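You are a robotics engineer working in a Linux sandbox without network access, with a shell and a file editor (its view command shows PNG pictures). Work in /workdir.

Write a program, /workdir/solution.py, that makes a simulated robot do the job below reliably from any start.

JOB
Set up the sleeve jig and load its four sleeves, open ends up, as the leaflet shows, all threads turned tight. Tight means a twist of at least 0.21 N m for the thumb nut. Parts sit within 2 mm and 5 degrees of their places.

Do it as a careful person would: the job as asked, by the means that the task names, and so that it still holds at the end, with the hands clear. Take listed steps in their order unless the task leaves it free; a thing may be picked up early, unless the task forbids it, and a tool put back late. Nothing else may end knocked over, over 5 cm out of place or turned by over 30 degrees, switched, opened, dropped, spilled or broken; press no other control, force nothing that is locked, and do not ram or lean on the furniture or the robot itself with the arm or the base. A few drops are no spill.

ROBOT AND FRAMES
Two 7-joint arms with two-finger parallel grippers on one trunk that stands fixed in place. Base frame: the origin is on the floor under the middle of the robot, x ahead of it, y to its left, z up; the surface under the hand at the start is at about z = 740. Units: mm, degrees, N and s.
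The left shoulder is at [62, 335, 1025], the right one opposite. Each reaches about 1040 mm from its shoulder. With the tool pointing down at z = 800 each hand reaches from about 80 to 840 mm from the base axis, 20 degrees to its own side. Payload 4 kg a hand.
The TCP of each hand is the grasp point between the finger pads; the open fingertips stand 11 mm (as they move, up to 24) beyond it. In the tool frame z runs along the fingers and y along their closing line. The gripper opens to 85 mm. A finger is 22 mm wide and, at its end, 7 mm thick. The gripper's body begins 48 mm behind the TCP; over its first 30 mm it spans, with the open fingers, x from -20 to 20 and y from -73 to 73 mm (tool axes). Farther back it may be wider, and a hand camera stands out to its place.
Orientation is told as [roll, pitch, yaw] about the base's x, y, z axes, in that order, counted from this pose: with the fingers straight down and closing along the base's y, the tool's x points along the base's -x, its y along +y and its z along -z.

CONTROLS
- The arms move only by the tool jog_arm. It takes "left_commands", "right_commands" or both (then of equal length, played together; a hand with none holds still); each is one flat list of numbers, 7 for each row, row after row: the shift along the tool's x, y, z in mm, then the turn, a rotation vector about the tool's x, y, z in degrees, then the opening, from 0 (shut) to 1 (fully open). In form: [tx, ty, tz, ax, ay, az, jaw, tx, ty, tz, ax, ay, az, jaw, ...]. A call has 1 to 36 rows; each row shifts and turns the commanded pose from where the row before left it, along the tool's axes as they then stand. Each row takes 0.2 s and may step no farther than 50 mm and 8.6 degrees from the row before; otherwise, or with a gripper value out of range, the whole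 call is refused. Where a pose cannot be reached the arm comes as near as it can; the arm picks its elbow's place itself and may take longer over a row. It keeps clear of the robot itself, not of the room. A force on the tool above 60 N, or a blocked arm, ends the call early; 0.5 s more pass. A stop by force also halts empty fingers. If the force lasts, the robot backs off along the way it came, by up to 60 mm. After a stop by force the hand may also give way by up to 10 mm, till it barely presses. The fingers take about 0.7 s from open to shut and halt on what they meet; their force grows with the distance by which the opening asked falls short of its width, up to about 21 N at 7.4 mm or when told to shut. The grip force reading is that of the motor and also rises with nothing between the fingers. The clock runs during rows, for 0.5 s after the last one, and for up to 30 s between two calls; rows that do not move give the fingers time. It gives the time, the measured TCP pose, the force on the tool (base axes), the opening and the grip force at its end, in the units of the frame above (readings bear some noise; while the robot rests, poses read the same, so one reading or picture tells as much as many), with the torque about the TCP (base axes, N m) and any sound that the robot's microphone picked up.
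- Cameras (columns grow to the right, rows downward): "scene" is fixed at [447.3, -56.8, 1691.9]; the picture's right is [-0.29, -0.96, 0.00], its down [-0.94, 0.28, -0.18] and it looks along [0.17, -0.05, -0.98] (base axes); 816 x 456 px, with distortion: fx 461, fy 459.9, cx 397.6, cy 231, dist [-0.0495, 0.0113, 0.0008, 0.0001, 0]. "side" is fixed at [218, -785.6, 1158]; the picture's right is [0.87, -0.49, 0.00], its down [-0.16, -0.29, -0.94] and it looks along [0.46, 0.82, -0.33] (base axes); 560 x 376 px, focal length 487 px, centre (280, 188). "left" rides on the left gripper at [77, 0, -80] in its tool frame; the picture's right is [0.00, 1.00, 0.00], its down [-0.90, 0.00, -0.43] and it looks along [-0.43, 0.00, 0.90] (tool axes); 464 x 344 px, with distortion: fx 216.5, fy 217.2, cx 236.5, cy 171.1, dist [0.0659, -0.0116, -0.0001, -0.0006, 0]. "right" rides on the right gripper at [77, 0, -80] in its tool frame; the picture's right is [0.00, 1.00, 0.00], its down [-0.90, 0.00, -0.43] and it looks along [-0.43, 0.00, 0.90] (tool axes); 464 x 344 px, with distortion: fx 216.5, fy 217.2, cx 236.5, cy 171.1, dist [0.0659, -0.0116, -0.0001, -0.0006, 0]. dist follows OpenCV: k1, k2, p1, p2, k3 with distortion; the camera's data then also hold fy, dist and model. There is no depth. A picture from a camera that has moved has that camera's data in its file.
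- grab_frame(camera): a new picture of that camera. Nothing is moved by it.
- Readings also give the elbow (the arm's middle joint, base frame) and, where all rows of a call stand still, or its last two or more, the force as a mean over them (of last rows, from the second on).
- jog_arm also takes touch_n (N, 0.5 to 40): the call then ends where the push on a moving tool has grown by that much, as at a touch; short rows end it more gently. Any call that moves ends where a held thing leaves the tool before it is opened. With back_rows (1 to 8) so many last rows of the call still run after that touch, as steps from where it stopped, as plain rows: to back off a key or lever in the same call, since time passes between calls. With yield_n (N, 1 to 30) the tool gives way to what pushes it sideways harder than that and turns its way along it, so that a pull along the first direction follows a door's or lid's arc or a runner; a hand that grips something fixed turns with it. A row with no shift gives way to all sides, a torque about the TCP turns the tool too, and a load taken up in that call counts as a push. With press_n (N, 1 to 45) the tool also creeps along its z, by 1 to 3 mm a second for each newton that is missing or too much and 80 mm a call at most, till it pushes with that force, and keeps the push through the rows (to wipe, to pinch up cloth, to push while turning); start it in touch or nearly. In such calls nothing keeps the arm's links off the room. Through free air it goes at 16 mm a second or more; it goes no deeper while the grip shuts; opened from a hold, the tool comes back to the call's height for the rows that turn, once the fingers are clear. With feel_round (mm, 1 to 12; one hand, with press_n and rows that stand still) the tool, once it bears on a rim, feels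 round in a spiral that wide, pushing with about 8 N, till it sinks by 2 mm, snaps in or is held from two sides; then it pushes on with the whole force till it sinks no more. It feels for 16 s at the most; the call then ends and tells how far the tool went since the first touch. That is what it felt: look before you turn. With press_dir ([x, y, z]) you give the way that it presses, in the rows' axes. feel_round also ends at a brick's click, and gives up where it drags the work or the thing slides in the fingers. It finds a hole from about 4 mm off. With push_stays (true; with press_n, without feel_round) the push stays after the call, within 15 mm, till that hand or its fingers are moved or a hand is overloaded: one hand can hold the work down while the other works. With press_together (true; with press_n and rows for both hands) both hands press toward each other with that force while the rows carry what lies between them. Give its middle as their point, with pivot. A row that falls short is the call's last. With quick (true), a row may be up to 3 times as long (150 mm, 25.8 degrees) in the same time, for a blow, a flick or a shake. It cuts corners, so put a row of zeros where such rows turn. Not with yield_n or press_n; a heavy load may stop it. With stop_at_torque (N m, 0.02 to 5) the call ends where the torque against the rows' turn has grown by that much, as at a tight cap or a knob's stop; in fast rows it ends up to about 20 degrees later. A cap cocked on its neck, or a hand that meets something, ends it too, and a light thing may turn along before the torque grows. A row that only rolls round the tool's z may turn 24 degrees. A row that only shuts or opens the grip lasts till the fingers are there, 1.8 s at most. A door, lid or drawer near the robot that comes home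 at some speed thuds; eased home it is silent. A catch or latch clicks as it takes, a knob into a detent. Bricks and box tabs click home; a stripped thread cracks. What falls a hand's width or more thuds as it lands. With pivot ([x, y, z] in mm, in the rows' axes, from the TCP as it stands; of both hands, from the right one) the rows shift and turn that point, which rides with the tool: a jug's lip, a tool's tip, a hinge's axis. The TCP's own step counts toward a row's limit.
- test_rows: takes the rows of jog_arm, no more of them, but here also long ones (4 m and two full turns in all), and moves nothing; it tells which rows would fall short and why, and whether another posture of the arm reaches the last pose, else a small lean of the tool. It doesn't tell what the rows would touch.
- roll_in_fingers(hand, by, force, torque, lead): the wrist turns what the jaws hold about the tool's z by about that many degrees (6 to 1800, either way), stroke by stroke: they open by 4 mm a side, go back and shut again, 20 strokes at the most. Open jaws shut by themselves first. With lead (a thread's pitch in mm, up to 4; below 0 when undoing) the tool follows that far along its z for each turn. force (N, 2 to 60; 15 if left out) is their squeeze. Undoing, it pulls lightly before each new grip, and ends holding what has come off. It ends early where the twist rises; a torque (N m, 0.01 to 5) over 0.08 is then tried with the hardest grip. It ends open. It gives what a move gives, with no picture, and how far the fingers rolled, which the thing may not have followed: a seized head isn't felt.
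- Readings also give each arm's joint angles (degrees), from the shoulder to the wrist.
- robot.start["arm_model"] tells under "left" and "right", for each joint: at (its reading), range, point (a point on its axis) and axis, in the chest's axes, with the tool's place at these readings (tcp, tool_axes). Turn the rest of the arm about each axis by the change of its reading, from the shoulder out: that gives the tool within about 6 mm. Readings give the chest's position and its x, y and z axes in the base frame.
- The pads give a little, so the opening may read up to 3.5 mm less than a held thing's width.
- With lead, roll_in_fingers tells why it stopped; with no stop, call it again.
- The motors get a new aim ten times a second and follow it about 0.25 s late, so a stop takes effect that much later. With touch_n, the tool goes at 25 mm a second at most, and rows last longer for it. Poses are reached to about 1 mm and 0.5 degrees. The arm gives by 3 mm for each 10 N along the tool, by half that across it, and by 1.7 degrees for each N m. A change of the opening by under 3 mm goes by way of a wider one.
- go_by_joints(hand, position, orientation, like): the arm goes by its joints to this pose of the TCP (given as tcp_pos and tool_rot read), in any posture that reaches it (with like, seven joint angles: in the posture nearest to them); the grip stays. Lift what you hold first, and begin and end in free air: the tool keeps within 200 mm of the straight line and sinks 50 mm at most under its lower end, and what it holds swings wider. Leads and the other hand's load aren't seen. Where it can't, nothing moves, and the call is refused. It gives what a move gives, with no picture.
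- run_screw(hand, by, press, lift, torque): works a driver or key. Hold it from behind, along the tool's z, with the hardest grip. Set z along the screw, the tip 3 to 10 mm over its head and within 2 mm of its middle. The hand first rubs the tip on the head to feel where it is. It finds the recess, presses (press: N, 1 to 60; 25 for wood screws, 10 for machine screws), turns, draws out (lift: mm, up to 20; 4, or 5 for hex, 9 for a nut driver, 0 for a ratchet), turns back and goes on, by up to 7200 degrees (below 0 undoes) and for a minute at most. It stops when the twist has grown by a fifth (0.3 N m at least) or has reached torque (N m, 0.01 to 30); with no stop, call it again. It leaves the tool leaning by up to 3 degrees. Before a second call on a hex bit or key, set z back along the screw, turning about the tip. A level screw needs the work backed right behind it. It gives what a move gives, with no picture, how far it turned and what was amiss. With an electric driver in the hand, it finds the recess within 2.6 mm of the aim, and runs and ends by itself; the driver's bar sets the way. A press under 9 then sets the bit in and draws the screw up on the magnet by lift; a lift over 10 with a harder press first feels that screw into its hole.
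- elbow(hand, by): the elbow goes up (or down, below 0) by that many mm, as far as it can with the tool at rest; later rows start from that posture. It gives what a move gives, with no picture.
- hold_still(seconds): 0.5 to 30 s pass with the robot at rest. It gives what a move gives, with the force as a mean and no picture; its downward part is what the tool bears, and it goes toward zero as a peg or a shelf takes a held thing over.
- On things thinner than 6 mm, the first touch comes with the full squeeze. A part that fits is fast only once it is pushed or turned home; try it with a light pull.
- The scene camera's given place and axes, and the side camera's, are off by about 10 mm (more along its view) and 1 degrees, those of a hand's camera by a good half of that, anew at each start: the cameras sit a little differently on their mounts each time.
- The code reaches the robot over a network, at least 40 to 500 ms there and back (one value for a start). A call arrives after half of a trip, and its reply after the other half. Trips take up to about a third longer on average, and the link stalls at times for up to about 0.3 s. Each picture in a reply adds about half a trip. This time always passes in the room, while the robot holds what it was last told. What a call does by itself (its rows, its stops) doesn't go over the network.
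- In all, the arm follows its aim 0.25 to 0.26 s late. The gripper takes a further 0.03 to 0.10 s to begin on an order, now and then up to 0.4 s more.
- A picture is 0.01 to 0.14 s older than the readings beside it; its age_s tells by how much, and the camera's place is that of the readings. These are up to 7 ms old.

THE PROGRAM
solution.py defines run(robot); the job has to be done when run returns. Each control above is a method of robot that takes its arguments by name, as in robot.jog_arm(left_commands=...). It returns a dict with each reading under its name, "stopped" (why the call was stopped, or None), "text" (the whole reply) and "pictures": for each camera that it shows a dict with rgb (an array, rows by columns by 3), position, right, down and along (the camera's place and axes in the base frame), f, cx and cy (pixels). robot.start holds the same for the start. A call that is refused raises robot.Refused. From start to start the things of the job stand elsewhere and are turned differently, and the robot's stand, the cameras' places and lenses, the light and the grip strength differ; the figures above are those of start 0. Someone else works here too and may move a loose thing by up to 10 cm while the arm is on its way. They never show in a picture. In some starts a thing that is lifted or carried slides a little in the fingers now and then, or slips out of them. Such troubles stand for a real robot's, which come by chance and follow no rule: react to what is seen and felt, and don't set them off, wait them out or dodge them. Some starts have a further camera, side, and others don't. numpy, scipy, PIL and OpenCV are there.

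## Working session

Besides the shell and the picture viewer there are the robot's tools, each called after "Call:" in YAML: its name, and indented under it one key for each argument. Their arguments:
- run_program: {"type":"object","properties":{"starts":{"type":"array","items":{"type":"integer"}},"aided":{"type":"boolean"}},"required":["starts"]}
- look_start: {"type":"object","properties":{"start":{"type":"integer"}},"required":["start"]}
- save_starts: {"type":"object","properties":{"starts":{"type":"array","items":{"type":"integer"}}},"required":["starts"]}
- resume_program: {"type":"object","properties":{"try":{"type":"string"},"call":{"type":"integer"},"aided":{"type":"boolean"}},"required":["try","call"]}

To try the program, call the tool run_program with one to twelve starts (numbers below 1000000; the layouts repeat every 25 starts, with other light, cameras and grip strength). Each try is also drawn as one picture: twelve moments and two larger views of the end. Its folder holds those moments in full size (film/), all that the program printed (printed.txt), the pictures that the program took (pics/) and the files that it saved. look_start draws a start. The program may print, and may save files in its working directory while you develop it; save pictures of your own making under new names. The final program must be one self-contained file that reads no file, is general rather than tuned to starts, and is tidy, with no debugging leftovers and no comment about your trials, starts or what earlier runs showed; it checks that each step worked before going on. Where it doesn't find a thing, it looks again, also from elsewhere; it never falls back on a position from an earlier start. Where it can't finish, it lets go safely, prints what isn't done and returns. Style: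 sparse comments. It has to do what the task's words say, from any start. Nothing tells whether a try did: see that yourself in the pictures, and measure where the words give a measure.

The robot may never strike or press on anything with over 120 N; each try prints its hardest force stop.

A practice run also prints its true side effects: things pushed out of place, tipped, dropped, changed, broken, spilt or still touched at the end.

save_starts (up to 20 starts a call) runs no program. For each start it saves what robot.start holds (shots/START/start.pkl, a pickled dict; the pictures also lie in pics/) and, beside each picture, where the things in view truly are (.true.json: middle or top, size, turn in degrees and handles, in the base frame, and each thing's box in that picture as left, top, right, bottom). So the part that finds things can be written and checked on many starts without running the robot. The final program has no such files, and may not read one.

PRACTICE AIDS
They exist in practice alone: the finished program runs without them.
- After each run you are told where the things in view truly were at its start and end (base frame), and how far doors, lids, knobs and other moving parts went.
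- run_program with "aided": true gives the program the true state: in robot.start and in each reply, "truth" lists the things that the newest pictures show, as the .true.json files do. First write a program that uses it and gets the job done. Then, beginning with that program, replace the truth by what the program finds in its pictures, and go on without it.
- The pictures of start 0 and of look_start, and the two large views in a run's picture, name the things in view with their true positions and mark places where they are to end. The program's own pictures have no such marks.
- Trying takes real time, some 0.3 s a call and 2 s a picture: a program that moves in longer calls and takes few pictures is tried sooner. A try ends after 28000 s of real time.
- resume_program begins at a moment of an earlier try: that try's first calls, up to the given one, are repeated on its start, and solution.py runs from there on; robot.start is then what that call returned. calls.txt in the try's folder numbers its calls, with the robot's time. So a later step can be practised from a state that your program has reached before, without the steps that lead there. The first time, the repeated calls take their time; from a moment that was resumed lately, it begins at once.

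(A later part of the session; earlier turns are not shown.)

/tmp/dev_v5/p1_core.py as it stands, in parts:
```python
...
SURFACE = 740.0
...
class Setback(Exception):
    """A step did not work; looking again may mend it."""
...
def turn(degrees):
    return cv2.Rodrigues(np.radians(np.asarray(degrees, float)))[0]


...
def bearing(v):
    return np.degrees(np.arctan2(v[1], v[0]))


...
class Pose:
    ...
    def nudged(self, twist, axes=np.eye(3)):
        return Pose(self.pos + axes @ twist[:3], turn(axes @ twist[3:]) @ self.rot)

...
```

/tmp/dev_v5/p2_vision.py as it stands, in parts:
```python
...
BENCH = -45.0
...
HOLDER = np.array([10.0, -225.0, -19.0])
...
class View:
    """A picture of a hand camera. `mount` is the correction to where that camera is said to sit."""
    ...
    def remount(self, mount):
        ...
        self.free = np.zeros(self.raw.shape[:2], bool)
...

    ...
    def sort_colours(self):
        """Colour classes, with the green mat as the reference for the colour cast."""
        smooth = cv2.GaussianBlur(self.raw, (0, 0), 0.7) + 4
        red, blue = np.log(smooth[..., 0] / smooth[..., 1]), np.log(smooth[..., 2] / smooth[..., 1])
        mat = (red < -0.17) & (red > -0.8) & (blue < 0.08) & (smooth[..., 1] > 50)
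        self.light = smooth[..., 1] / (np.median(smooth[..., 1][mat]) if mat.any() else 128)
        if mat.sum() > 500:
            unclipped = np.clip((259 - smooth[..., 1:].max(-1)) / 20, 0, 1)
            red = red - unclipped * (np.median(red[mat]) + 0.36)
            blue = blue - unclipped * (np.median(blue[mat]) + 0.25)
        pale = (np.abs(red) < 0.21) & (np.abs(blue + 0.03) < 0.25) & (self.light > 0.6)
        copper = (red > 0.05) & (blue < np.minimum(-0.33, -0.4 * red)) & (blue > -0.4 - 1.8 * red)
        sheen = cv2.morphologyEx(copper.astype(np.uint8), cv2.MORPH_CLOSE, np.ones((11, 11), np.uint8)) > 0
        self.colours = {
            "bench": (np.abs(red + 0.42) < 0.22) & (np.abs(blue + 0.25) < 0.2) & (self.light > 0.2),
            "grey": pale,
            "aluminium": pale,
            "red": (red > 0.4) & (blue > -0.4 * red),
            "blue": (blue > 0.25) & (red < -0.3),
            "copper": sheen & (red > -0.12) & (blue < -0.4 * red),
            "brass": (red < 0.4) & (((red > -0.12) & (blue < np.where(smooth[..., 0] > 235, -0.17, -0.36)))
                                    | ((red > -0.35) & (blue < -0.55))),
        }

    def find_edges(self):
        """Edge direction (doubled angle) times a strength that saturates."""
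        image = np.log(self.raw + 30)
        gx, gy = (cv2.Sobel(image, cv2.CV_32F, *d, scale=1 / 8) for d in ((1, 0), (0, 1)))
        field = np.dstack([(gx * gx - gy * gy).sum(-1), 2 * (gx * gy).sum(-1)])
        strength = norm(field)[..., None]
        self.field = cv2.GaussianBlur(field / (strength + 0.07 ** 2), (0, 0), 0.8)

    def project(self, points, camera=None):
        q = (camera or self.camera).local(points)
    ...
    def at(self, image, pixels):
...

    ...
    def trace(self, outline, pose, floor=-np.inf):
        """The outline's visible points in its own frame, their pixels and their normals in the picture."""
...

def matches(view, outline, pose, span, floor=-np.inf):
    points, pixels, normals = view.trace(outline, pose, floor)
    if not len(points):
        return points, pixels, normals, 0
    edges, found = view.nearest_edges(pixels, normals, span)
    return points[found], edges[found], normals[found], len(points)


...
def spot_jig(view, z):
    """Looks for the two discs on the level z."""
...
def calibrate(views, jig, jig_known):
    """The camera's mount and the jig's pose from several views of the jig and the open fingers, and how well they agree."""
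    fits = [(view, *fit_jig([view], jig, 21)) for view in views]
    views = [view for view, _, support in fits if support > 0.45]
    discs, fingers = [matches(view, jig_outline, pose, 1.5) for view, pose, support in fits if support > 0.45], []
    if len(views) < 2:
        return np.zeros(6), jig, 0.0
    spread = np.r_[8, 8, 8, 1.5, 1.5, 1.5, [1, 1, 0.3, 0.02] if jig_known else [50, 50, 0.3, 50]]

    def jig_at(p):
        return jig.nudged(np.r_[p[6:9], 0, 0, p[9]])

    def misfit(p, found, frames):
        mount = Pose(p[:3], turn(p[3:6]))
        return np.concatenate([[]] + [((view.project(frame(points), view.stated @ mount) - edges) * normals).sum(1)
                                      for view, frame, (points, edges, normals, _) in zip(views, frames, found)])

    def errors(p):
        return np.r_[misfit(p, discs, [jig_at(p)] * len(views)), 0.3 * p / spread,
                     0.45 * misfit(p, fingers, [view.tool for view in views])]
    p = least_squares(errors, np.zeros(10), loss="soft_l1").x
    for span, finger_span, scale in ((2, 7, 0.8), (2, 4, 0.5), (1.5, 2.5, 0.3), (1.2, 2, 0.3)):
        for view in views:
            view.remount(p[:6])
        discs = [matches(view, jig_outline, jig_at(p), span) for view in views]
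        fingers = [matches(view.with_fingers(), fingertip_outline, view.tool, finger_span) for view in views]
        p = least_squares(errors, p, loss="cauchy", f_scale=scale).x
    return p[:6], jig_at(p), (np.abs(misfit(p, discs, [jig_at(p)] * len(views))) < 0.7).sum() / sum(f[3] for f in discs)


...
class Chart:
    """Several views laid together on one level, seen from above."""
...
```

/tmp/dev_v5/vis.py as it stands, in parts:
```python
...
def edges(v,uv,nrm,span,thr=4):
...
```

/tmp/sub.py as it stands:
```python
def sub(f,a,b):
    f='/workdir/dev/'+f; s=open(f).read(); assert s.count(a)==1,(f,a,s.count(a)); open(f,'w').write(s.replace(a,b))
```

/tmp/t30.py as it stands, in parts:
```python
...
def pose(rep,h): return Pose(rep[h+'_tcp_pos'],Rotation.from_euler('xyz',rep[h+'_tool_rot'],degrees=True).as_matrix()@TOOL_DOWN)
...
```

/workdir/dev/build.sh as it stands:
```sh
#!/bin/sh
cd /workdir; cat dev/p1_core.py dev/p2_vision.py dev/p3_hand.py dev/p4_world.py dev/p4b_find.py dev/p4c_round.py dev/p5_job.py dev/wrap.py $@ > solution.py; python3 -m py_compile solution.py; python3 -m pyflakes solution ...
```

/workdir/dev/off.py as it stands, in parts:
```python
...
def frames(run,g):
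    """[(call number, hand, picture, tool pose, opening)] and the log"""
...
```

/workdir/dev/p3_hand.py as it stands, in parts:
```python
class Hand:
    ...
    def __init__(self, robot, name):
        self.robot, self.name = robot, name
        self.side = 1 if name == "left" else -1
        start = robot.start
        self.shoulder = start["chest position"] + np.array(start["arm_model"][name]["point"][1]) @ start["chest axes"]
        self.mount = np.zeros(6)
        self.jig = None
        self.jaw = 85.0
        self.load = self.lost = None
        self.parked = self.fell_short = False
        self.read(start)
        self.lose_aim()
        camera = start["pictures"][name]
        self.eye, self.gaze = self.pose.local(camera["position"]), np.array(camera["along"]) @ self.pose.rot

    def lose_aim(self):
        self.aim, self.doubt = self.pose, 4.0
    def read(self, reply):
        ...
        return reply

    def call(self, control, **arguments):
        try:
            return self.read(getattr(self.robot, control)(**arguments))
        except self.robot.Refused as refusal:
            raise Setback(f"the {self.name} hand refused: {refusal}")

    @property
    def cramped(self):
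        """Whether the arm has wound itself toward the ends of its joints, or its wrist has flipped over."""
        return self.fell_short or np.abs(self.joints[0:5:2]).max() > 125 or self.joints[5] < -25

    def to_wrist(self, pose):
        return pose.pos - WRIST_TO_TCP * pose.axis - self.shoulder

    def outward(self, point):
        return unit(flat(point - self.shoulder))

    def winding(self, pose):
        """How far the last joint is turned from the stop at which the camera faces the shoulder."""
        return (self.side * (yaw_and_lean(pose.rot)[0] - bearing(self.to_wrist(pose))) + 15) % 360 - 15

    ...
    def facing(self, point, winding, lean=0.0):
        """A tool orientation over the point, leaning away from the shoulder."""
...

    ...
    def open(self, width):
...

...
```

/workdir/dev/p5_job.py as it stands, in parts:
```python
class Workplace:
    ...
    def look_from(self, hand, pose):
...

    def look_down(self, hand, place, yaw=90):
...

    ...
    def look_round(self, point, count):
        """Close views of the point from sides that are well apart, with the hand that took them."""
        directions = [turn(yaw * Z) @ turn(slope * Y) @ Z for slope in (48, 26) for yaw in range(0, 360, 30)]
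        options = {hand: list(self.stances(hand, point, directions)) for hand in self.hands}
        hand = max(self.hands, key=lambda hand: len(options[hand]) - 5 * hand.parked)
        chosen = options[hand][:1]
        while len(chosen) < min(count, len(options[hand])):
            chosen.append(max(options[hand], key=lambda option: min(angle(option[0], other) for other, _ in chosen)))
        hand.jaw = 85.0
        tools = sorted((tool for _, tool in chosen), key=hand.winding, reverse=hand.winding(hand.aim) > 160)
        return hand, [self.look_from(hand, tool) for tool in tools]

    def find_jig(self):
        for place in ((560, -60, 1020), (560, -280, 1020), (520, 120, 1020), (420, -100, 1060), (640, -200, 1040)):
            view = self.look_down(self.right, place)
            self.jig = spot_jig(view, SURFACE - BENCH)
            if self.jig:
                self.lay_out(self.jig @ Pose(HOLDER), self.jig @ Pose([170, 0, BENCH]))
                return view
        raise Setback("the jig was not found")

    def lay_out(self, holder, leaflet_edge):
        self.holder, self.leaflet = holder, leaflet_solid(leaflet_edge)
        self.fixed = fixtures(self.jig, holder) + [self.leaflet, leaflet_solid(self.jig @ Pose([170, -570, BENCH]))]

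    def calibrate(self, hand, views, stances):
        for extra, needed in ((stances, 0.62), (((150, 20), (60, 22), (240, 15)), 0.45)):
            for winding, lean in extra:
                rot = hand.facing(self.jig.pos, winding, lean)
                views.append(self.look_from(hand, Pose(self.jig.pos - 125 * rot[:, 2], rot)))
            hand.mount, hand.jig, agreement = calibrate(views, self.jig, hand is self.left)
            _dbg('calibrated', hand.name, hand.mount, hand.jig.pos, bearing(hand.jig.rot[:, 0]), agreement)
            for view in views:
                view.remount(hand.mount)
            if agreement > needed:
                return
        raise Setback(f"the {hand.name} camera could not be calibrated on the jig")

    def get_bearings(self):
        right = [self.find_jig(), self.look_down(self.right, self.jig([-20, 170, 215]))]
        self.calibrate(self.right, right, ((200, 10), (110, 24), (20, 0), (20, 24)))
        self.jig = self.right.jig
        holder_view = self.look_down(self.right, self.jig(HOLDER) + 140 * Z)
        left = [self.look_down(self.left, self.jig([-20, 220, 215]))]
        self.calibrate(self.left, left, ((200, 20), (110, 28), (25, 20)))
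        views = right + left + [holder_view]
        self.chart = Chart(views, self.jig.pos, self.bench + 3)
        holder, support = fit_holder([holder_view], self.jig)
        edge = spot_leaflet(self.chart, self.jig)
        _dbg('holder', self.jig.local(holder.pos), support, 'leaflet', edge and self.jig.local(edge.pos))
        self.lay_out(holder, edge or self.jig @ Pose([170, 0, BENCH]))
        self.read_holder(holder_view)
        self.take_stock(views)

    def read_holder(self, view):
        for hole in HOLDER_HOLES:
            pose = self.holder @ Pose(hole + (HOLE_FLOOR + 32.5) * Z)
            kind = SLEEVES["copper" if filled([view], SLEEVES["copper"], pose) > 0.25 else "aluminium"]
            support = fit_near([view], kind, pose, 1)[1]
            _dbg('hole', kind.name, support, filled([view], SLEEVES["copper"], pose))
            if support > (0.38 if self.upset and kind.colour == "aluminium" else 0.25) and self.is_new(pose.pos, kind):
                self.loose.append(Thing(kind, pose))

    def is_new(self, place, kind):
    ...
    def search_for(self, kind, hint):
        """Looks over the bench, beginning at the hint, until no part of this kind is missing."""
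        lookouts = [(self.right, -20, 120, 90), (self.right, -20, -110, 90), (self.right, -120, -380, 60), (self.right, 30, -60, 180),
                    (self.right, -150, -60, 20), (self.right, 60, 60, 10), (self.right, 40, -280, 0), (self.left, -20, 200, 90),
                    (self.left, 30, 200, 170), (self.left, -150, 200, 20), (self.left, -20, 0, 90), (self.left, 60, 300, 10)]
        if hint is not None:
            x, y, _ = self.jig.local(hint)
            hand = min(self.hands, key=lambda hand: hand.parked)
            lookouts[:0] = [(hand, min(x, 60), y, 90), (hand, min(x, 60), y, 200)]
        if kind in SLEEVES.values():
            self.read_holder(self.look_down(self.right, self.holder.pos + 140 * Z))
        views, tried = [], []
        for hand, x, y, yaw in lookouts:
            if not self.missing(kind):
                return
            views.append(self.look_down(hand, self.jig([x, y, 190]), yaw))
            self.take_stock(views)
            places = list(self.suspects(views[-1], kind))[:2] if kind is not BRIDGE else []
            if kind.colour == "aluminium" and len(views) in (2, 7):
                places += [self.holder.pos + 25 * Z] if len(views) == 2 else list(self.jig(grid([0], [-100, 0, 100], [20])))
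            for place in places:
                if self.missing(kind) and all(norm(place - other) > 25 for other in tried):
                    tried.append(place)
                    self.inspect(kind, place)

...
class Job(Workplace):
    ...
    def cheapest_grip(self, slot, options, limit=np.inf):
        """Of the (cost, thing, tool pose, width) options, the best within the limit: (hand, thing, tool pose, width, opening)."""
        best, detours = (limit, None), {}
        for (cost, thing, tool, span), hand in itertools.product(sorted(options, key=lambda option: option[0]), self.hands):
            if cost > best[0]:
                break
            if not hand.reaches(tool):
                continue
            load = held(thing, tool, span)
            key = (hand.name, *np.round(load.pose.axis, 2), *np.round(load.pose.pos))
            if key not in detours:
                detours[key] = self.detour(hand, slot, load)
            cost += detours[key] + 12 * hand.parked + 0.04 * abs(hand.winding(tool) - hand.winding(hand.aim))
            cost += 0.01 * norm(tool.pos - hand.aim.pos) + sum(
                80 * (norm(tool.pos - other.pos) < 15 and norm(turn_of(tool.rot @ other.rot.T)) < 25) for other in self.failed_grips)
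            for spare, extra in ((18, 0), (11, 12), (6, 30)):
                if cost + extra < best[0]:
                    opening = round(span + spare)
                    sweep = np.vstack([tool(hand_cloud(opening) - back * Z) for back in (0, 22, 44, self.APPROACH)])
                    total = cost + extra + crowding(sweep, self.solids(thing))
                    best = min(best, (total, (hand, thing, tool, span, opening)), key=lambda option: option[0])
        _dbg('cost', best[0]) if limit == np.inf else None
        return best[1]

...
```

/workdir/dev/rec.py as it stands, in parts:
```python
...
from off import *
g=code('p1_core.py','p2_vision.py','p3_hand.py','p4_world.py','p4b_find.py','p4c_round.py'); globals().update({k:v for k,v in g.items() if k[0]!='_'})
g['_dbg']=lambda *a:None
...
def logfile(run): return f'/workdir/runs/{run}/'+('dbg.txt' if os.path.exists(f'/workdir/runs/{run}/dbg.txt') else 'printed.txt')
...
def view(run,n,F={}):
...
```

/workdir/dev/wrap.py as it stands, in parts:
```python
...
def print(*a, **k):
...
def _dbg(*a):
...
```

View /tmp/m.png

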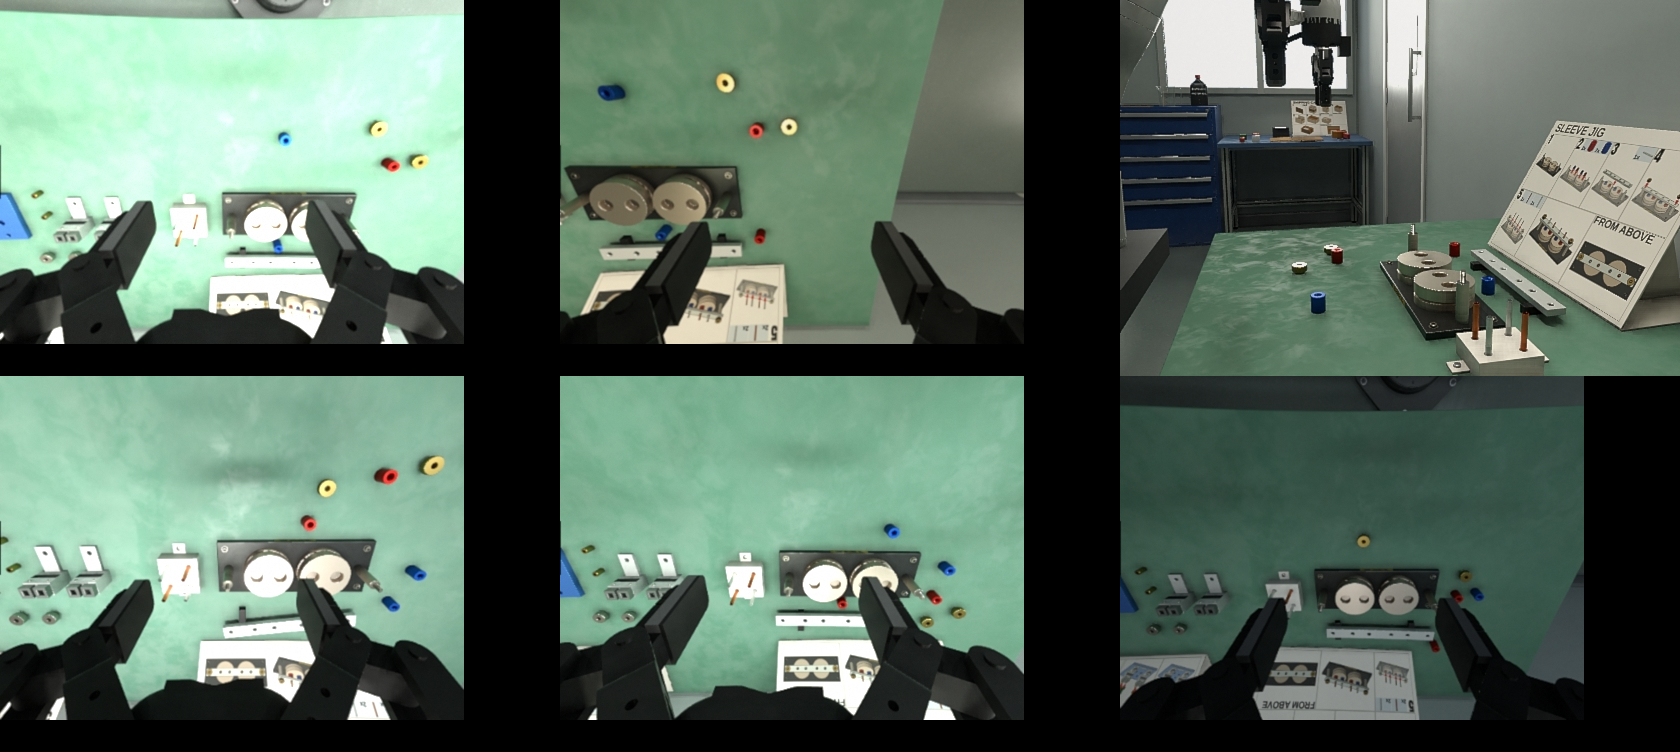

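```bash
cd /workdir; rm -rf /tmp/dev_v6; cp -r dev /tmp/dev_v6; python3 - <<'E'
exec(open('/tmp/sub.py').read())
sub('p2_vision.py','''        self.light = smooth[..., 1] / (np.median(smooth[..., 1][mat]) if mat.any() else 128)
''','''        self.exposure = np.median(smooth[..., 1][mat]) if mat.any() else 128.0
        self.light = smooth[..., 1] / self.exposure
''')
sub('p2_vision.py','''        self.field = cv2.GaussianBlur(field / (strength + 0.07 ** 2), (0, 0), 0.8)
''','''        self.field = cv2.GaussianBlur(field / (strength + 0.07 ** 2), (0, 0), 0.8)
        self.blown_out = cv2.erode(self.raw.min(-1), np.ones((3, 3))) > 248
''')
sub('p2_vision.py','''def matches(view, outline, pose, span, floor=-np.inf):
    points, pixels, normals = view.trace(outline, pose, floor)
''','''def matches(view, outline, pose, span, floor=-np.inf):
    """The outline's points that have an edge near by, those edges, their normals, and how many points could have shown one."""
    points, pixels, normals = view.trace(outline, pose, floor)
''')
sub('p2_vision.py','''    return points[found], edges[found], normals[found], len(points)
''','''    return points[found], edges[found], normals[found], (found | ~view.at(view.blown_out, pixels)).sum()
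''')
sub('p2_vision.py','''    spread = np.r_[8, 8, 8, 1.5, 1.5, 1.5, [1, 1, 0.3, 0.02] if jig_known else [50, 50, 0.3, 50]]

    def jig_at(p):
        return jig.nudged(np.r_[p[6:9], 0, 0, p[9]])
''','''    spread = np.array([8, 8, 8, 1.5, 1.5, 1.5, 50, 50, 0.3, 50])

    def jig_at(p):
        return jig if jig_known else jig.nudged(np.r_[p[6:9], 0, 0, p[9]])
''')
E
cat > /tmp/t80.py <<'E'
exec(open('/workdir/dev/rec.py').read())
runs=[r[5:] for r in sorted(glob.glob('runs/01[56]*'))][int(sys.argv[1])::2]
for run in runs:
    fr,log=frames(run,g); L=open(logfile(run)).read(); V={}; old={}
    for h in ('right','left'):
        m=re.findall(r'\[(\d+) \d+\] calibrated %s \[(.*?)\] \[(.*?)\] (\S+) (\S+)'%h,L)[-1]
        V[h]=[View(f[2],np.zeros(6),f[3],f[4]) for f in fr if f[1]==h and f[0]<=int(m[0])]
        old[h]=(np.array(m[1].split(),float),np.array(m[2].split(),float),float(m[3]),float(m[4]))
    jig=Pose(old['left'][1]+[2,-2,0],turn(0.5*Z)); jig.pos[2]=785
    true=np.r_[np.round((jig.pos[:2]-[5,30])/50)*50+[5,30],785]
    def cal(h,j,known):
        for v in V[h]: v.remount(np.zeros(6))
        return calibrate(V[h],j,known)
    for a,b in (('right','left'),('left','right')):
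        ma,ja,aa=cal(a,jig,False); mb,_,ab=cal(b,ja,True)
        print(run[4:],a[0],'jig',ja.pos-true,round(bearing(ja.rot[:,0]),2),'dm',ma-old[a][0],round(aa,2),'| dm',mb-old[b][0],round(ab,2),flush=True)
E
python3 /tmp/t80.py 0 > /tmp/a1.txt & python3 /tmp/t80.py 1 > /tmp/a2.txt; wait; cat /tmp/a1.txt /tmp/a2.txt | sed 's/  */ /g'
```

```text
start27 r jig [-0.23 0.1 0.1 ] -0.06 dm [ 0.04 0.01 0.01 -0.02 -0.04 -0.03] 0.62 | dm [-0.05 0.15 -0.05 0.01 0.02 0.01] 0.8
start27 l jig [-0.23 0.27 0.03] 0.02 dm [-0.17 0.02 -0.02 -0.04 0.07 -0.04] 0.82 | dm [-0.01 0.08 0.02 0.01 -0.04 -0.06] 0.61
start38 r jig [-0.08 0.02 0.29] 0.04 dm [-0.01 0.02 0. 0.03 -0.04 0.02] 0.68 | dm [-0.16 0.14 -0.35 0.03 0. -0.1 ] 0.76
start38 l jig [ 0.14 0.18 -0.2 ] -0.08 dm [ 0.11 -0. -0.01 0.01 -0.08 0.02] 0.79 | dm [-0.03 0.05 0.2 0.09 -0.03 0.03] 0.68
start45 r jig [-0.13 -0.42 -0.1 ] 0.03 dm [ 0.04 -0.03 0.04 0. -0.02 -0.01] 0.63 | dm [-0.11 0.05 -0.1 0.08 0.07 0.04] 0.65
start45 l jig [ 0.1 -0.18 -0.11] 0.03 dm [-0.01 -0.01 -0.02 0.02 0.01 0.03] 0.69 | dm [-0.08 0.08 -0.09 0.05 0.02 -0.04] 0.58
start50 r jig [0.34 0.41 0.08] -0.1 dm [-0.02 -0.03 0.03 0. 0.04 -0.03] 0.81 | dm [-0.02 0.07 -0.25 0.01 -0.03 -0.03] 0.81
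start50 l jig [ 0.61 0.58 -0.22] -0.07 dm [-0.02 -0.03 -0.04 -0.02 -0.04 -0.04] 0.85 | dm [-0.16 0.08 0.29 0.06 0.1 -0.05] 0.79
start52 r jig [ 0.03 0.28 -0.08] 0.08 dm [-0.01 -0.04 0.04 0.03 -0.02 -0.04] 0.75 | dm [-0. -0.06 -0.03 -0.04 0.02 0.06] 0.86
start52 l jig [-0.03 0.15 -0.09] -0.03 dm [ 0.15 -0.03 0.03 -0.01 -0.03 0.13] 0.86 | dm [ 0.05 -0.05 0.01 0.02 -0.05 -0. ] 0.74
start54 r jig [-0.11 -0.04 0.13] 0.02 dm [-0.02 0.04 -0.01 -0.04 0.05 -0.04] 0.72 | dm [-0.05 0.08 -0.36 -0.05 0.06 -0.06] 0.82
start54 l jig [ 0.09 0.07 -0.32] -0.12 dm [ 0.22 0.05 -0.05 -0.02 -0.02 0.07] 0.85 | dm [0.02 0.07 0.24 0. 0.06 0.03] 0.72
start56 r jig [-0.81 0.21 1.26] -0.05 dm [-0.6 -0.75 -0.58 -0.45 -0.07 -0.67] 0.44 | dm [ 0.22 0.34 -1.22 -0.06 -0.06 0.05] 0.77
start56 l jig [-0.29 -0.16 -0.27] 0.02 dm [-0. 0.02 0.03 0.04 0. -0.03] 0.79 | dm [-0.87 -0.84 0.02 -0.46 -0.04 -0.88] 0.41
start59 r jig [-0. 0.42 0.06] -0.06 dm [-0.01 0.01 0.04 -0.05 0.02 0. ] 0.81 | dm [-0.03 0.02 -0.08 0.01 0.04 -0. ] 0.82
start59 l jig [ 0.24 0.47 -0.04] -0.06 dm [ 0.04 0.02 -0. 0. 0.01 0.01] 0.82 | dm [-0.1 0.07 0.1 -0.03 0.07 -0.01] 0.8
start61 r jig [ 0.2 -0.08 -0.01] -0.09 dm [ 0. 0.04 0.04 -0.02 0.01 -0.04] 0.86 | dm [ 0.18 -0.05 -0.13 -0. -0.09 0.03] 0.69
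start61 l jig [ 0.02 -0.25 -0.2 ] -0.06 dm [-0.01 0.02 0.02 0.03 -0.01 -0. ] 0.72 | dm [-0.06 -0.19 0.2 -0.07 0.01 -0.1 ] 0.84
start36 r jig [-0.57 -0.05 -0.05] -0.05 dm [-0.03 0.03 -0.04 0.03 -0.05 0.03] 0.72 | dm [-0.09 0.13 -0.06 0.09 0.04 -0.05] 0.83
start36 l jig [-0.39 0.15 -0.18] -0.07 dm [ 0.03 0.01 0.02 0.04 -0.01 -0.03] 0.86 | dm [-0.04 0.21 0. 0.09 -0.03 0.06] 0.71
start40 r jig [-0.28 0.24 0. ] 0.04 dm [-0.03 -0.01 -0.01 -0.03 -0.01 -0.05] 0.78 | dm [-0.09 0.02 0.12 0.05 0.05 -0.04] 0.81
start40 l jig [-0.26 0.41 0.3 ] -0.03 dm [ 0.13 0.02 -0.04 0.02 -0.03 0.03] 0.81 | dm [-0.05 0.13 -0.12 -0.01 0.02 -0.02] 0.76
start48 r jig [-0.23 -0.07 -0.01] 0.08 dm [ 0.01 -0.01 -0.01 -0.02 0.02 -0.01] 0.64 | dm [-0.2 0.13 0.1 0.01 0.05 -0.03] 0.85
start48 l jig [-0.19 0.12 0.08] -0.04 dm [-0.03 0.03 0.04 -0.04 -0.01 0.03] 0.86 | dm [ 0.09 0.05 -0.07 -0. 0.01 0.06] 0.62
start51 r jig [-0.02 0.63 -0.09] -0.09 dm [-0.03 0.04 0.01 -0.02 -0.04 0.04] 0.79 | dm [ 0.14 -0.11 -0.16 -0.04 -0. 0.09] 0.83
start51 l jig [ 0.21 0.56 -0.15] 0.05 dm [-0.01 -0.02 -0.05 -0.01 0.02 0. ] 0.84 | dm [-0.17 0.08 0.08 -0.02 0.01 -0.03] 0.77
start53 r jig [-0.23 0.34 -0.25] -0.05 dm [ 0.01 -0.02 -0.03 -0.03 -0.02 0.03] 0.85 | dm [-0.08 0.05 0.03 0.02 0.06 -0.03] 0.85
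start53 l jig [-0.09 0.55 -0.36] -0.12 dm [ 0.11 0.03 0.03 0.01 -0. 0.06] 0.87 | dm [-0. 0.17 -0.03 0.03 0. 0.06] 0.84
start55 r jig [0. 0.16 0.51] -0.04 dm [0.03 0.04 0.03 0.02 0.02 0.01] 0.62 | dm [-0.08 -0.01 -0.24 -0.02 0.05 -0.03] 0.58
start55 l jig [0.19 0.13 0.12] 0.04 dm [-0.17 0.05 -0.03 0.02 0.07 -0.09] 0.58 | dm [-0.09 0. 0.22 0.04 0.06 -0.05] 0.62
start57 r jig [ 0.52 -0.12 0.12] -0.07 dm [ 0.03 0.03 -0.01 -0. 0.03 -0.02] 0.85 | dm [ 0.24 -0.03 -0.18 -0.02 -0.09 0.08] 0.78
start57 l jig [ 0.26 -0.17 -0.18] -0.12 dm [ 0.1 -0.04 -0.01 0.01 -0.02 0.06] 0.82 | dm [ 0.03 -0.03 0.12 0.01 0. -0.05] 0.82
start60 r jig [-0.04 0.19 -0.12] -0.01 dm [-0. -0.04 0.02 0.01 0.02 -0.05] 0.84 | dm [ 0.07 -0.04 0.04 -0.02 -0.03 -0.02] 0.84
start60 l jig [-0.2 0.08 -0.03] -0.11 dm [ 0.17 -0.01 -0.04 -0.01 -0.05 0.04] 0.85 | dm [ 0.1 -0.12 -0.04 -0.02 -0.02 -0. ] 0.83
start62 r jig [-0.28 0.17 0.11] 0.06 dm [ 0.02 0.02 -0.01 -0.05 0.05 -0. ] 0.71 | dm [ 0.08 -0.09 -0.3 -0.08 -0.05 0.04] 0.84
start62 l jig [-0.26 0.14 -0.44] -0.04 dm [ 0.09 -0.01 -0.01 -0.01 -0.03 0.09] 0.85 | dm [0.06 0.06 0.21 0. 0.03 0.02] 0.68
```

```bash
cd /workdir; python3 - <<'E'
exec(open('/tmp/sub.py').read())
sub('p3_hand.py','''        self.jig = None
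''','')
sub('p3_hand.py','''np.array(camera["along"]) @ self.pose.rot
''','''np.array(camera["along"]) @ self.pose.rot
        self.glare = max(0.0, View(camera, self.mount, self.pose, self.opening).exposure - 180) / 20
''')
sub('p3_hand.py','''    @property
    def cramped(self):''','''    @property
    def handicap(self):
        """What speaks against using this hand next: it is drawn back, or its camera is overexposed."""
        return self.parked + self.glare

    @property
    def cramped(self):''')
s=open('dev/p5_job.py').read()
s=s.replace('hand.jig','self.jig').replace('key=lambda hand: hand.parked','key=lambda hand: hand.handicap').replace('12 * hand.parked','12 * hand.handicap')
open('dev/p5_job.py','w').write(s)
sub('p5_job.py','''key=lambda hand: len(options[hand]) - 5 * hand.parked)''','''key=lambda hand: (min(len(options[hand]), count), len(options[hand]) - 5 * hand.handicap))''')
a=s.index('    def find_jig(self):'); 
s=open('dev/p5_job.py').read()
a=s.index('    def find_jig(self):'); b=s.index('    def lay_out(')
s=s[:a]+'''    def find_jig(self):
        """Gets the jig's rough pose; returns the hand that saw it and its view."""
        places = ((560, -60, 1020), (560, -280, 1020), (520, 120, 1020), (420, -100, 1060), (640, -200, 1040))
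        for hand, place in itertools.product(self.hands, places):
            view = self.look_down(hand, place)
            self.jig = spot_jig(view, SURFACE - BENCH)
            if self.jig:
                self.lay_out(self.jig @ Pose(HOLDER), self.jig @ Pose([170, 0, BENCH]))
                return hand, view
        raise Setback("the jig was not found")

'''+s[b:]
a=s.index('    def calibrate(self, hand'); b=s.index('        self.chart = Chart(')
s=s[:a]+'''    def calibrate(self, hand, views, jig_known):
        """Adds views of the jig from several sides, and works out the camera's mount and, if need be, the jig's pose."""
        stances = ((200, 10), (110, 24), (20, 0), (20, 24)) if hand is self.right else ((200, 20), (110, 28), (25, 20))
        views.append(self.look_down(hand, self.jig([-20, 195 + 25 * hand.side, 215])))
        for extra, needed in ((stances, 0.62), (((150, 20), (60, 22), (240, 15)), 0.3)):
            for winding, lean in extra:
                rot = hand.facing(self.jig.pos, winding, lean)
                views.append(self.look_from(hand, Pose(self.jig.pos - 125 * rot[:, 2], rot)))
            hand.mount, jig, agreement = calibrate(views, self.jig, jig_known)
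            _dbg('calibrated', hand.name, hand.mount, jig.pos, bearing(jig.rot[:, 0]), agreement)
            for view in views:
                view.remount(hand.mount)
            if agreement > needed:
                self.jig = jig
                return views
        raise Setback(f"the {hand.name} camera could not be calibrated on the jig")

    def get_bearings(self):
        finder, first_view = self.find_jig()
        views = []
        for hand in sorted(self.hands, key=lambda hand: hand.glare):
            views += self.calibrate(hand, [first_view] if hand is finder else [], jig_known=bool(views))
        holder_view = self.look_down(self.right, self.jig(HOLDER) + 140 * Z)
        views.append(holder_view)
'''+s[b:]
open('dev/p5_job.py','w').write(s)
sub('p5_job.py','''            if support > (0.38 if self.upset and kind.colour == "aluminium" else 0.25) and self.is_new(pose.pos, kind):''','''            needed = 0.1 if not self.upset else 0.38 if kind.colour == "aluminium" else 0.25
            if support > needed and self.is_new(pose.pos, kind):''')
E
grep -n "parked\|handicap" dev/p5_job.py; grep -h "hole " runs/01[456]*/printed.txt | awk '{print $4, $6}' | sort | awk '{a[$1]=a[$1]" "$2} END{for(k in a) print k, a[k]}'
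```

```text
63:        if not hand.parked and not hand.cramped:
73:        hand.parked = norm(hand.pose.pos - rest.pos) < 60
74:        if not hand.parked:
81:        hand.parked = False
107:        hand = max(self.hands, key=lambda hand: (min(len(options[hand]), count), len(options[hand]) - 5 * hand.handicap))
249:            hand = min(self.hands, key=lambda hand: hand.handicap)
328:            cost += detours[key] + 12 * hand.handicap + 0.04 * abs(hand.winding(tool) - hand.winding(hand.aim))
442:                cost = lean + 2 * abs(offset + 3) + 12 * hand.handicap - 2 * sum(rooms)
506:        for hand in sorted(self.hands, key=lambda hand: hand.handicap):
569:            hand = self.take_hold_on_stud(slot) if slot.kind is NUT else min(self.hands, key=lambda hand: hand.handicap)
aluminium  0.12 0.13 0.13 0.13 0.14 0.14 0.16 0.16 0.17 0.17 0.18 0.19 0.19 0.19 0.2 0.21 0.21 0.23 0.28 0.32 0.33 0.34 0.35 0.35 0.36 0.37 0.37 0.39 0.39 0.4 0.4 0.4 0.4 0.4 0.4 0.4 0.41 0.41 0.42 0.43 0.43 0.43 0.43 0.44 0.44 0.44 0.45 0.45 0.45 0.47 0.47 0.47 0.47 0.48 0.49 0.49 0.51 0.51 0.51 0.53 0.53 0.54 0.54 0.54 0.54 0.55 0.55 0.56 0.57 0.57 0.59 0.59 0.61 0.61 0.61 0.64 0.71
copper  0.37 0.39 0.4 0.4 0.4 0.4 0.42 0.43 0.43 0.44 0.44 0.44 0.45 0.45 0.45 0.45 0.46 0.46 0.47 0.48 0.48 0.48 0.48 0.48 0.48 0.48 0.49 0.49 0.5 0.5 0.51 0.51 0.51 0.51 0.52 0.52 0.52 0.52 0.52 0.53 0.53 0.53 0.54 0.55 0.55 0.56 0.56 0.58 0.59 0.59 0.59 0.6 0.6 0.61 0.62 0.62 0.62 0.64 0.64 0.65 0.68 0.72 0.78
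```

```bash
cd /workdir; grep -n "" runs/016_start51/printed.txt | sed -n 40,100p | cut -c1-220; sed -n 105,135p runs/016_start51/calls.log | cut -c1-220
```

```text
40:[78 181] seated? blue nest 30 mm right of the middle [ 0.  -0.   0.5] 0.67 1.0 open 1.29 truth-est [ 0.1 -0.6 -0.4] tilt 0 yaw -2.0
41:[78 181] ----- red nest 74 mm right of the middle
42:[78 181] cost -67.37
43:[78 181] grip plan right [677.3  15.9 777.3] -45.0 [ 0. -0.  0.] (22.0, 40) slant 0.0
44:[80 185] examined red nest [677.   15.6 752.9] [-0.  0.  1.] 0.85 0.74 truth-est [-0.  -0.6  0.1] tilt 0 yaw 83.0
45:[91 202] kept 0.49 slid 0.53 [-0.1  0.2  0.9] [-0.   0.5 -0. ] 0.61
46:[91 202] held red nest [0.2 0.1 0.2] [ 0.  -0.3  0. ] truth-est [-0.2 -0.3 -1. ] tilt 0 yaw 51.0 jig [ 0.3 -0.4 -0. ] -0.09 0.81
47:[95 208] gap 1.3 [-0.2  0.   0.8]
48:[98 212] seated? red nest 74 mm right of the middle [0.3 0.1 0.1] 0.65 1.0 open 0.37 truth-est [-0.1  0.2 -0. ] tilt 0 yaw 51.0
49:[104 228] seated? red nest 74 mm right of the middle [0.  0.3 0.3] 0.68 1.0 open 2.26 truth-est [ 0.1  0.1 -0.2] tilt 0 yaw 51.0
50:[104 228] ----- guide bridge
51:[104 228] cost 7.42
52:[104 228] grip plan right [ 676.8 -237.   778.1] 89.79 [ 0.1 -2.   0. ] (np.float64(30.00000000000034), 48) slant 0.0
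53:[106 230] examined guide bridge [ 676.6 -236.6  759.5] [-0.  0.  1.] 0.87 1.0 truth-est [ 0.4 -0.4 -0.5] tilt 0 yaw -90.0
54:guide bridge: the guide bridge slipped out of the fingers
55:[112 243] ----- guide bridge
56:[115 246] seated? guide bridge [ 0.   0.  -9.5] 0.17 0.93 open 1.0 truth-est [ 76.   -9.7 -59.4] tilt 180 yaw -90.0
57:[121 261] seated? guide bridge [ 0.  -0.1 19.8] 0.12 0.54 open 1.0 truth-est [ 76.   -9.5 -88.7] tilt 180 yaw -90.0
58:guide bridge: the guide bridge is not seated
59:[123 265] ----- guide bridge
60:[127 274] bridge [ 631.2 -228.7  745.9] [ 0.2 -3.4  0.2] 0.72 truth-est [-0.2 -0.3 -0.9] tilt 180 yaw -90.0
61:[127 274] cost 272.99
62:[127 274] grip plan right [ 634.8 -228.7  770.2] 90.23 [ 0.2 16.6 -0. ] (np.float64(31.61098005683408), 50) slant 20.0
63:[129 308] examined guide bridge [ 631.4 -228.6  746.1] [-0.  0.  1.] 0.75 1.0 truth-est [-0.4 -0.4 -1.1] tilt 180 yaw -90.0
64:guide bridge: the fingers missed the guide bridge
65:[134 318] ----- guide bridge
66:[138 329] bridge [ 628.  -228.5  744.7] [ 0.1  2.7 -0.1] 0.77 truth-est [-0.  -0.5  0.3] tilt 180 yaw -90.0
67:[138 329] cost 280.03
68:[138 329] grip plan right [ 631.8 -228.5  769.8] -90.1 [ 0.2 17.7 -0. ] (np.float64(31.56596523969756), 50) slant 15.0
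69:[140 364] examined guide bridge [ 628.3 -228.7  745.1] [ 0.1 -0.   1. ] 0.68 1.0 truth-est [-0.3 -0.3 -0.1] tilt 180 yaw -90.0
70:guide bridge: the fingers missed the guide bridge
71:[145 375] ----- guide bridge
72:[149 382] bridge [ 630.9 -228.7  745.8] [ 0.1  4.9 -0.1] 0.75 truth-est [ 0.1 -0.3 -0.8] tilt 180 yaw -90.0
73:[149 382] cost 296.47
74:[149 382] grip plan right [ 634.1 -203.7  769.4] 89.94 [ 0.1 14.9 -0. ] (np.float64(31.280714367035785), 49) slant 10.0
75:[151 416] examined guide bridge [ 631.  -228.8  745.6] [0.1 0.  1. ] 0.86 1.0 truth-est [ 0.  -0.2 -0.6] tilt 180 yaw -90.0
76:guide bridge: the fingers missed the guide bridge
77:[158 428] ----- guide bridge
78:[162 439] bridge [ 628.3 -228.7  746.5] [ 0.1  3.5 -0.1] 0.72 truth-est [-0.3 -0.3 -1.5] tilt 180 yaw -90.0
79:[162 439] cost 300.34
80:[162 439] grip plan right [ 632.8 -233.8  775.4] 84.85 [24.8 22.1 -0. ] (np.float64(31.610980056834137), 50) slant 30.86
81:[164 472] examined guide bridge [ 628.2 -229.4  745.8] [0. 0. 1.] 0.78 1.0 truth-est [-0.2  0.4 -0.8] tilt 180 yaw -90.0
82:guide bridge: the fingers missed the guide bridge
83:[170 483] ----- guide bridge
84:[174 495] bridge [ 629.  -228.9  745.6] [ 0.1  1.3 -0.2] 0.74 truth-est [-0.  -0.1 -0.6] tilt 180 yaw -90.0
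85:[174 495] cost 309.03
86:[174 495] grip plan right [ 632.6 -204.   770.7] -90.15 [ 0.1 16.3 -0. ] (np.float64(31.565965239697505), 50) slant 15.0
87:[176 530] examined guide bridge [ 629.  -229.1  745.6] [ 0. -0.  1.] 0.67 1.0 truth-est [-0.   0.1 -0.6] tilt 180 yaw -90.0
88:guide bridge: the fingers missed the guide bridge
89:[181 541] ----- guide bridge
90:[185 548] bridge [ 630.8 -228.9  745.9] [ 0.3  2.7 -0.2] 0.75 
91:[185 548] cost 335.72
92:[185 548] grip plan right [ 635.3 -209.1  774.3] 84.96 [25.  21.3 -0. ] (np.float64(31.610980056834137), 43) slant 30.86
93:[187 582] examined guide bridge [ 630.7 -229.   745.6] [0. 0. 1.] 0.79 1.0 
94:guide bridge: the fingers missed the guide bridge
95:[193 593] ----- guide bridge
96:[197 605] bridge [ 628.2 -229.1  745.6] [ 0.2  3.1 -0. ] 0.77 truth-est [-0.2  0.1 -0.6] tilt 180 yaw -90.0
97:[197 605] cost 352.69
98:[197 605] grip plan right [ 632.  -229.1  770.5] -90.01 [ 0.2 18.1 -0. ] (np.float64(31.56596523969756), 50) slant 15.0
99:[199 639] examined guide bridge [ 628.4 -229.2  745.5] [ 0.1 -0.   1. ] 0.66 1.0 truth-est [-0.4  0.2 -0.5] tilt 180 yaw -90.0
100:guide bridge: the fingers missed the guide bridge
105 230.5 r jog_  [673.0 -236.6 844.6] [-2.2 0.0 89.5] F [0.5 1.3 -1.0] Tz 0.01 o 48.3 j7 -97.7 
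106 r grab_frame 
107 233.0 r jog_  [672.8 -236.2 810.1] [-1.7 0.1 90.0] F [-0.6 -0.4 -1.5] Tz -0.01 o 48.3 j7 -97.1 
108 235.7 r jog_ {'touch_n': 5} [677.7 -236.4 777.9] [-1.7 0.1 89.6] F [0.4 0.4 0.8] Tz -0.03 o 48.3 j7 -97.3 
109 236.8 r jog_  [676.3 -237.0 778.7] [-2.2 0.2 89.6] F [-0.2 -0.1 0.2] Tz 0.0 o 48.3 j7 -97.3 
110 237.8 r jog_  [676.4 -237.0 778.8] [-2.2 0.2 89.5] F [0.6 -0.2 0.3] Tz 0.0 o 30.3 j7 -97.3 
111 240.1 r jog_  [676.9 -237.1 818.1] [-2.2 0.2 89.6] F [0.4 -0.1 -1.4] Tz 0.0 o 30.3 j7 -97.3 
112 242.8 r jog_  [555.1 -220.8 882.2] [-0.2 0.0 89.8] F [-0.7 0.3 -0.7] Tz -0.01 o 0.0 j7 -100.9 {'stopped': 'stopped in row 10 (right hand): the held thing left the tool; the commanded pose is now the measured one'}
113 243.9 r jog_  [555.1 -220.8 882.1] [-0.2 0.0 89.8] F [-0.2 0.3 -0.3] Tz -0.02 o 10.1 j7 -100.9 
114 245.9 r jog_  [554.8 -220.4 936.9] [-0.2 0.0 89.8] F [-0.3 0.0 0.4] Tz -0.01 o 10.1 j7 -101.0 
115 r grab_frame 
116 251.1 r jog_  [553.7 -220.3 864.7] [-0.1 -22.4 179.9] F [-0.8 -0.4 0.3] Tz -0.04 o 85.1 j7 -18.7 
117 r grab_frame 
118 256.2 r jog_  [554.7 -220.9 865.1] [0.3 -22.3 -90.2] F [-0.2 0.2 -0.1] Tz -0.01 o 85.1 j7 38.6 
119 r grab_frame 
120 261.3 r jog_  [554.9 -219.2 865.8] [-0.2 -22.4 0.0] F [0.2 -0.2 1.7] Tz 0.0 o 85.1 j7 103.0 
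121 r grab_frame 
122 262.6 r jog_  [555.0 -219.2 865.8] [-0.2 -22.4 0.0] F [0.3 0.4 0.3] Tz 0.07 o 85.1 j7 102.9 
123 264.6 r jog_  [547.0 -220.7 913.5] [-0.2 -22.4 0.0] F [0.1 0.8 1.2] Tz -0.01 o 85.1 j7 111.2 
124 269.2 r jog_  [554.0 -218.5 974.5] [0.1 0.1 -90.1] F [-0.1 0.0 0.9] Tz 0.0 o 85.1 j7 57.1 
125 r grab_frame 
126 273.8 r jog_  [554.9 -218.1 974.9] [-0.1 0.0 160.2] F [-0.5 -0.3 0.3] Tz -0.04 o 85.1 j7 -39.6 
127 r grab_frame 
128 307.7 r jog_  [651.9 -228.2 830.9] [16.6 -0.2 90.2] F [-0.4 0.6 0.5] Tz 0.02 o 50.1 j7 -97.7 
129 r grab_frame 
130 310.5 r jog_  [648.9 -227.1 798.3] [18.2 0.5 90.2] F [-0.3 -0.1 0.6] Tz 0.02 o 50.1 j7 -97.9 
131 313.1 r jog_ {'touch_n': 5} [635.5 -228.1 771.6] [18.6 0.3 90.3] F [-0.5 0.3 0.1] Tz -0.02 o 50.1 j7 -97.5 
132 314.4 r jog_  [647.9 -228.4 780.8] [16.5 0.1 90.2] F [17.6 0.7 5.8] Tz 0.0 o 0.0 j7 -97.5 
133 316.1 r jog_  [647.8 -228.4 780.9] [16.4 0.1 90.2] F [-0.3 0.1 0.6] Tz -0.01 o 7.9 j7 -97.5 
134 318.2 r jog_  [643.9 -227.6 821.9] [18.5 0.2 90.2] F [0.0 0.3 -0.2] Tz -0.02 o 7.9 j7 -97.7 
135 324.9 r jog_  [615.1 -228.1 974.8] [-0.1 -0.2 -90.2] F [-0.2 -0.2 0.7] Tz 0.01 o 85.1 j7 62.4 
```

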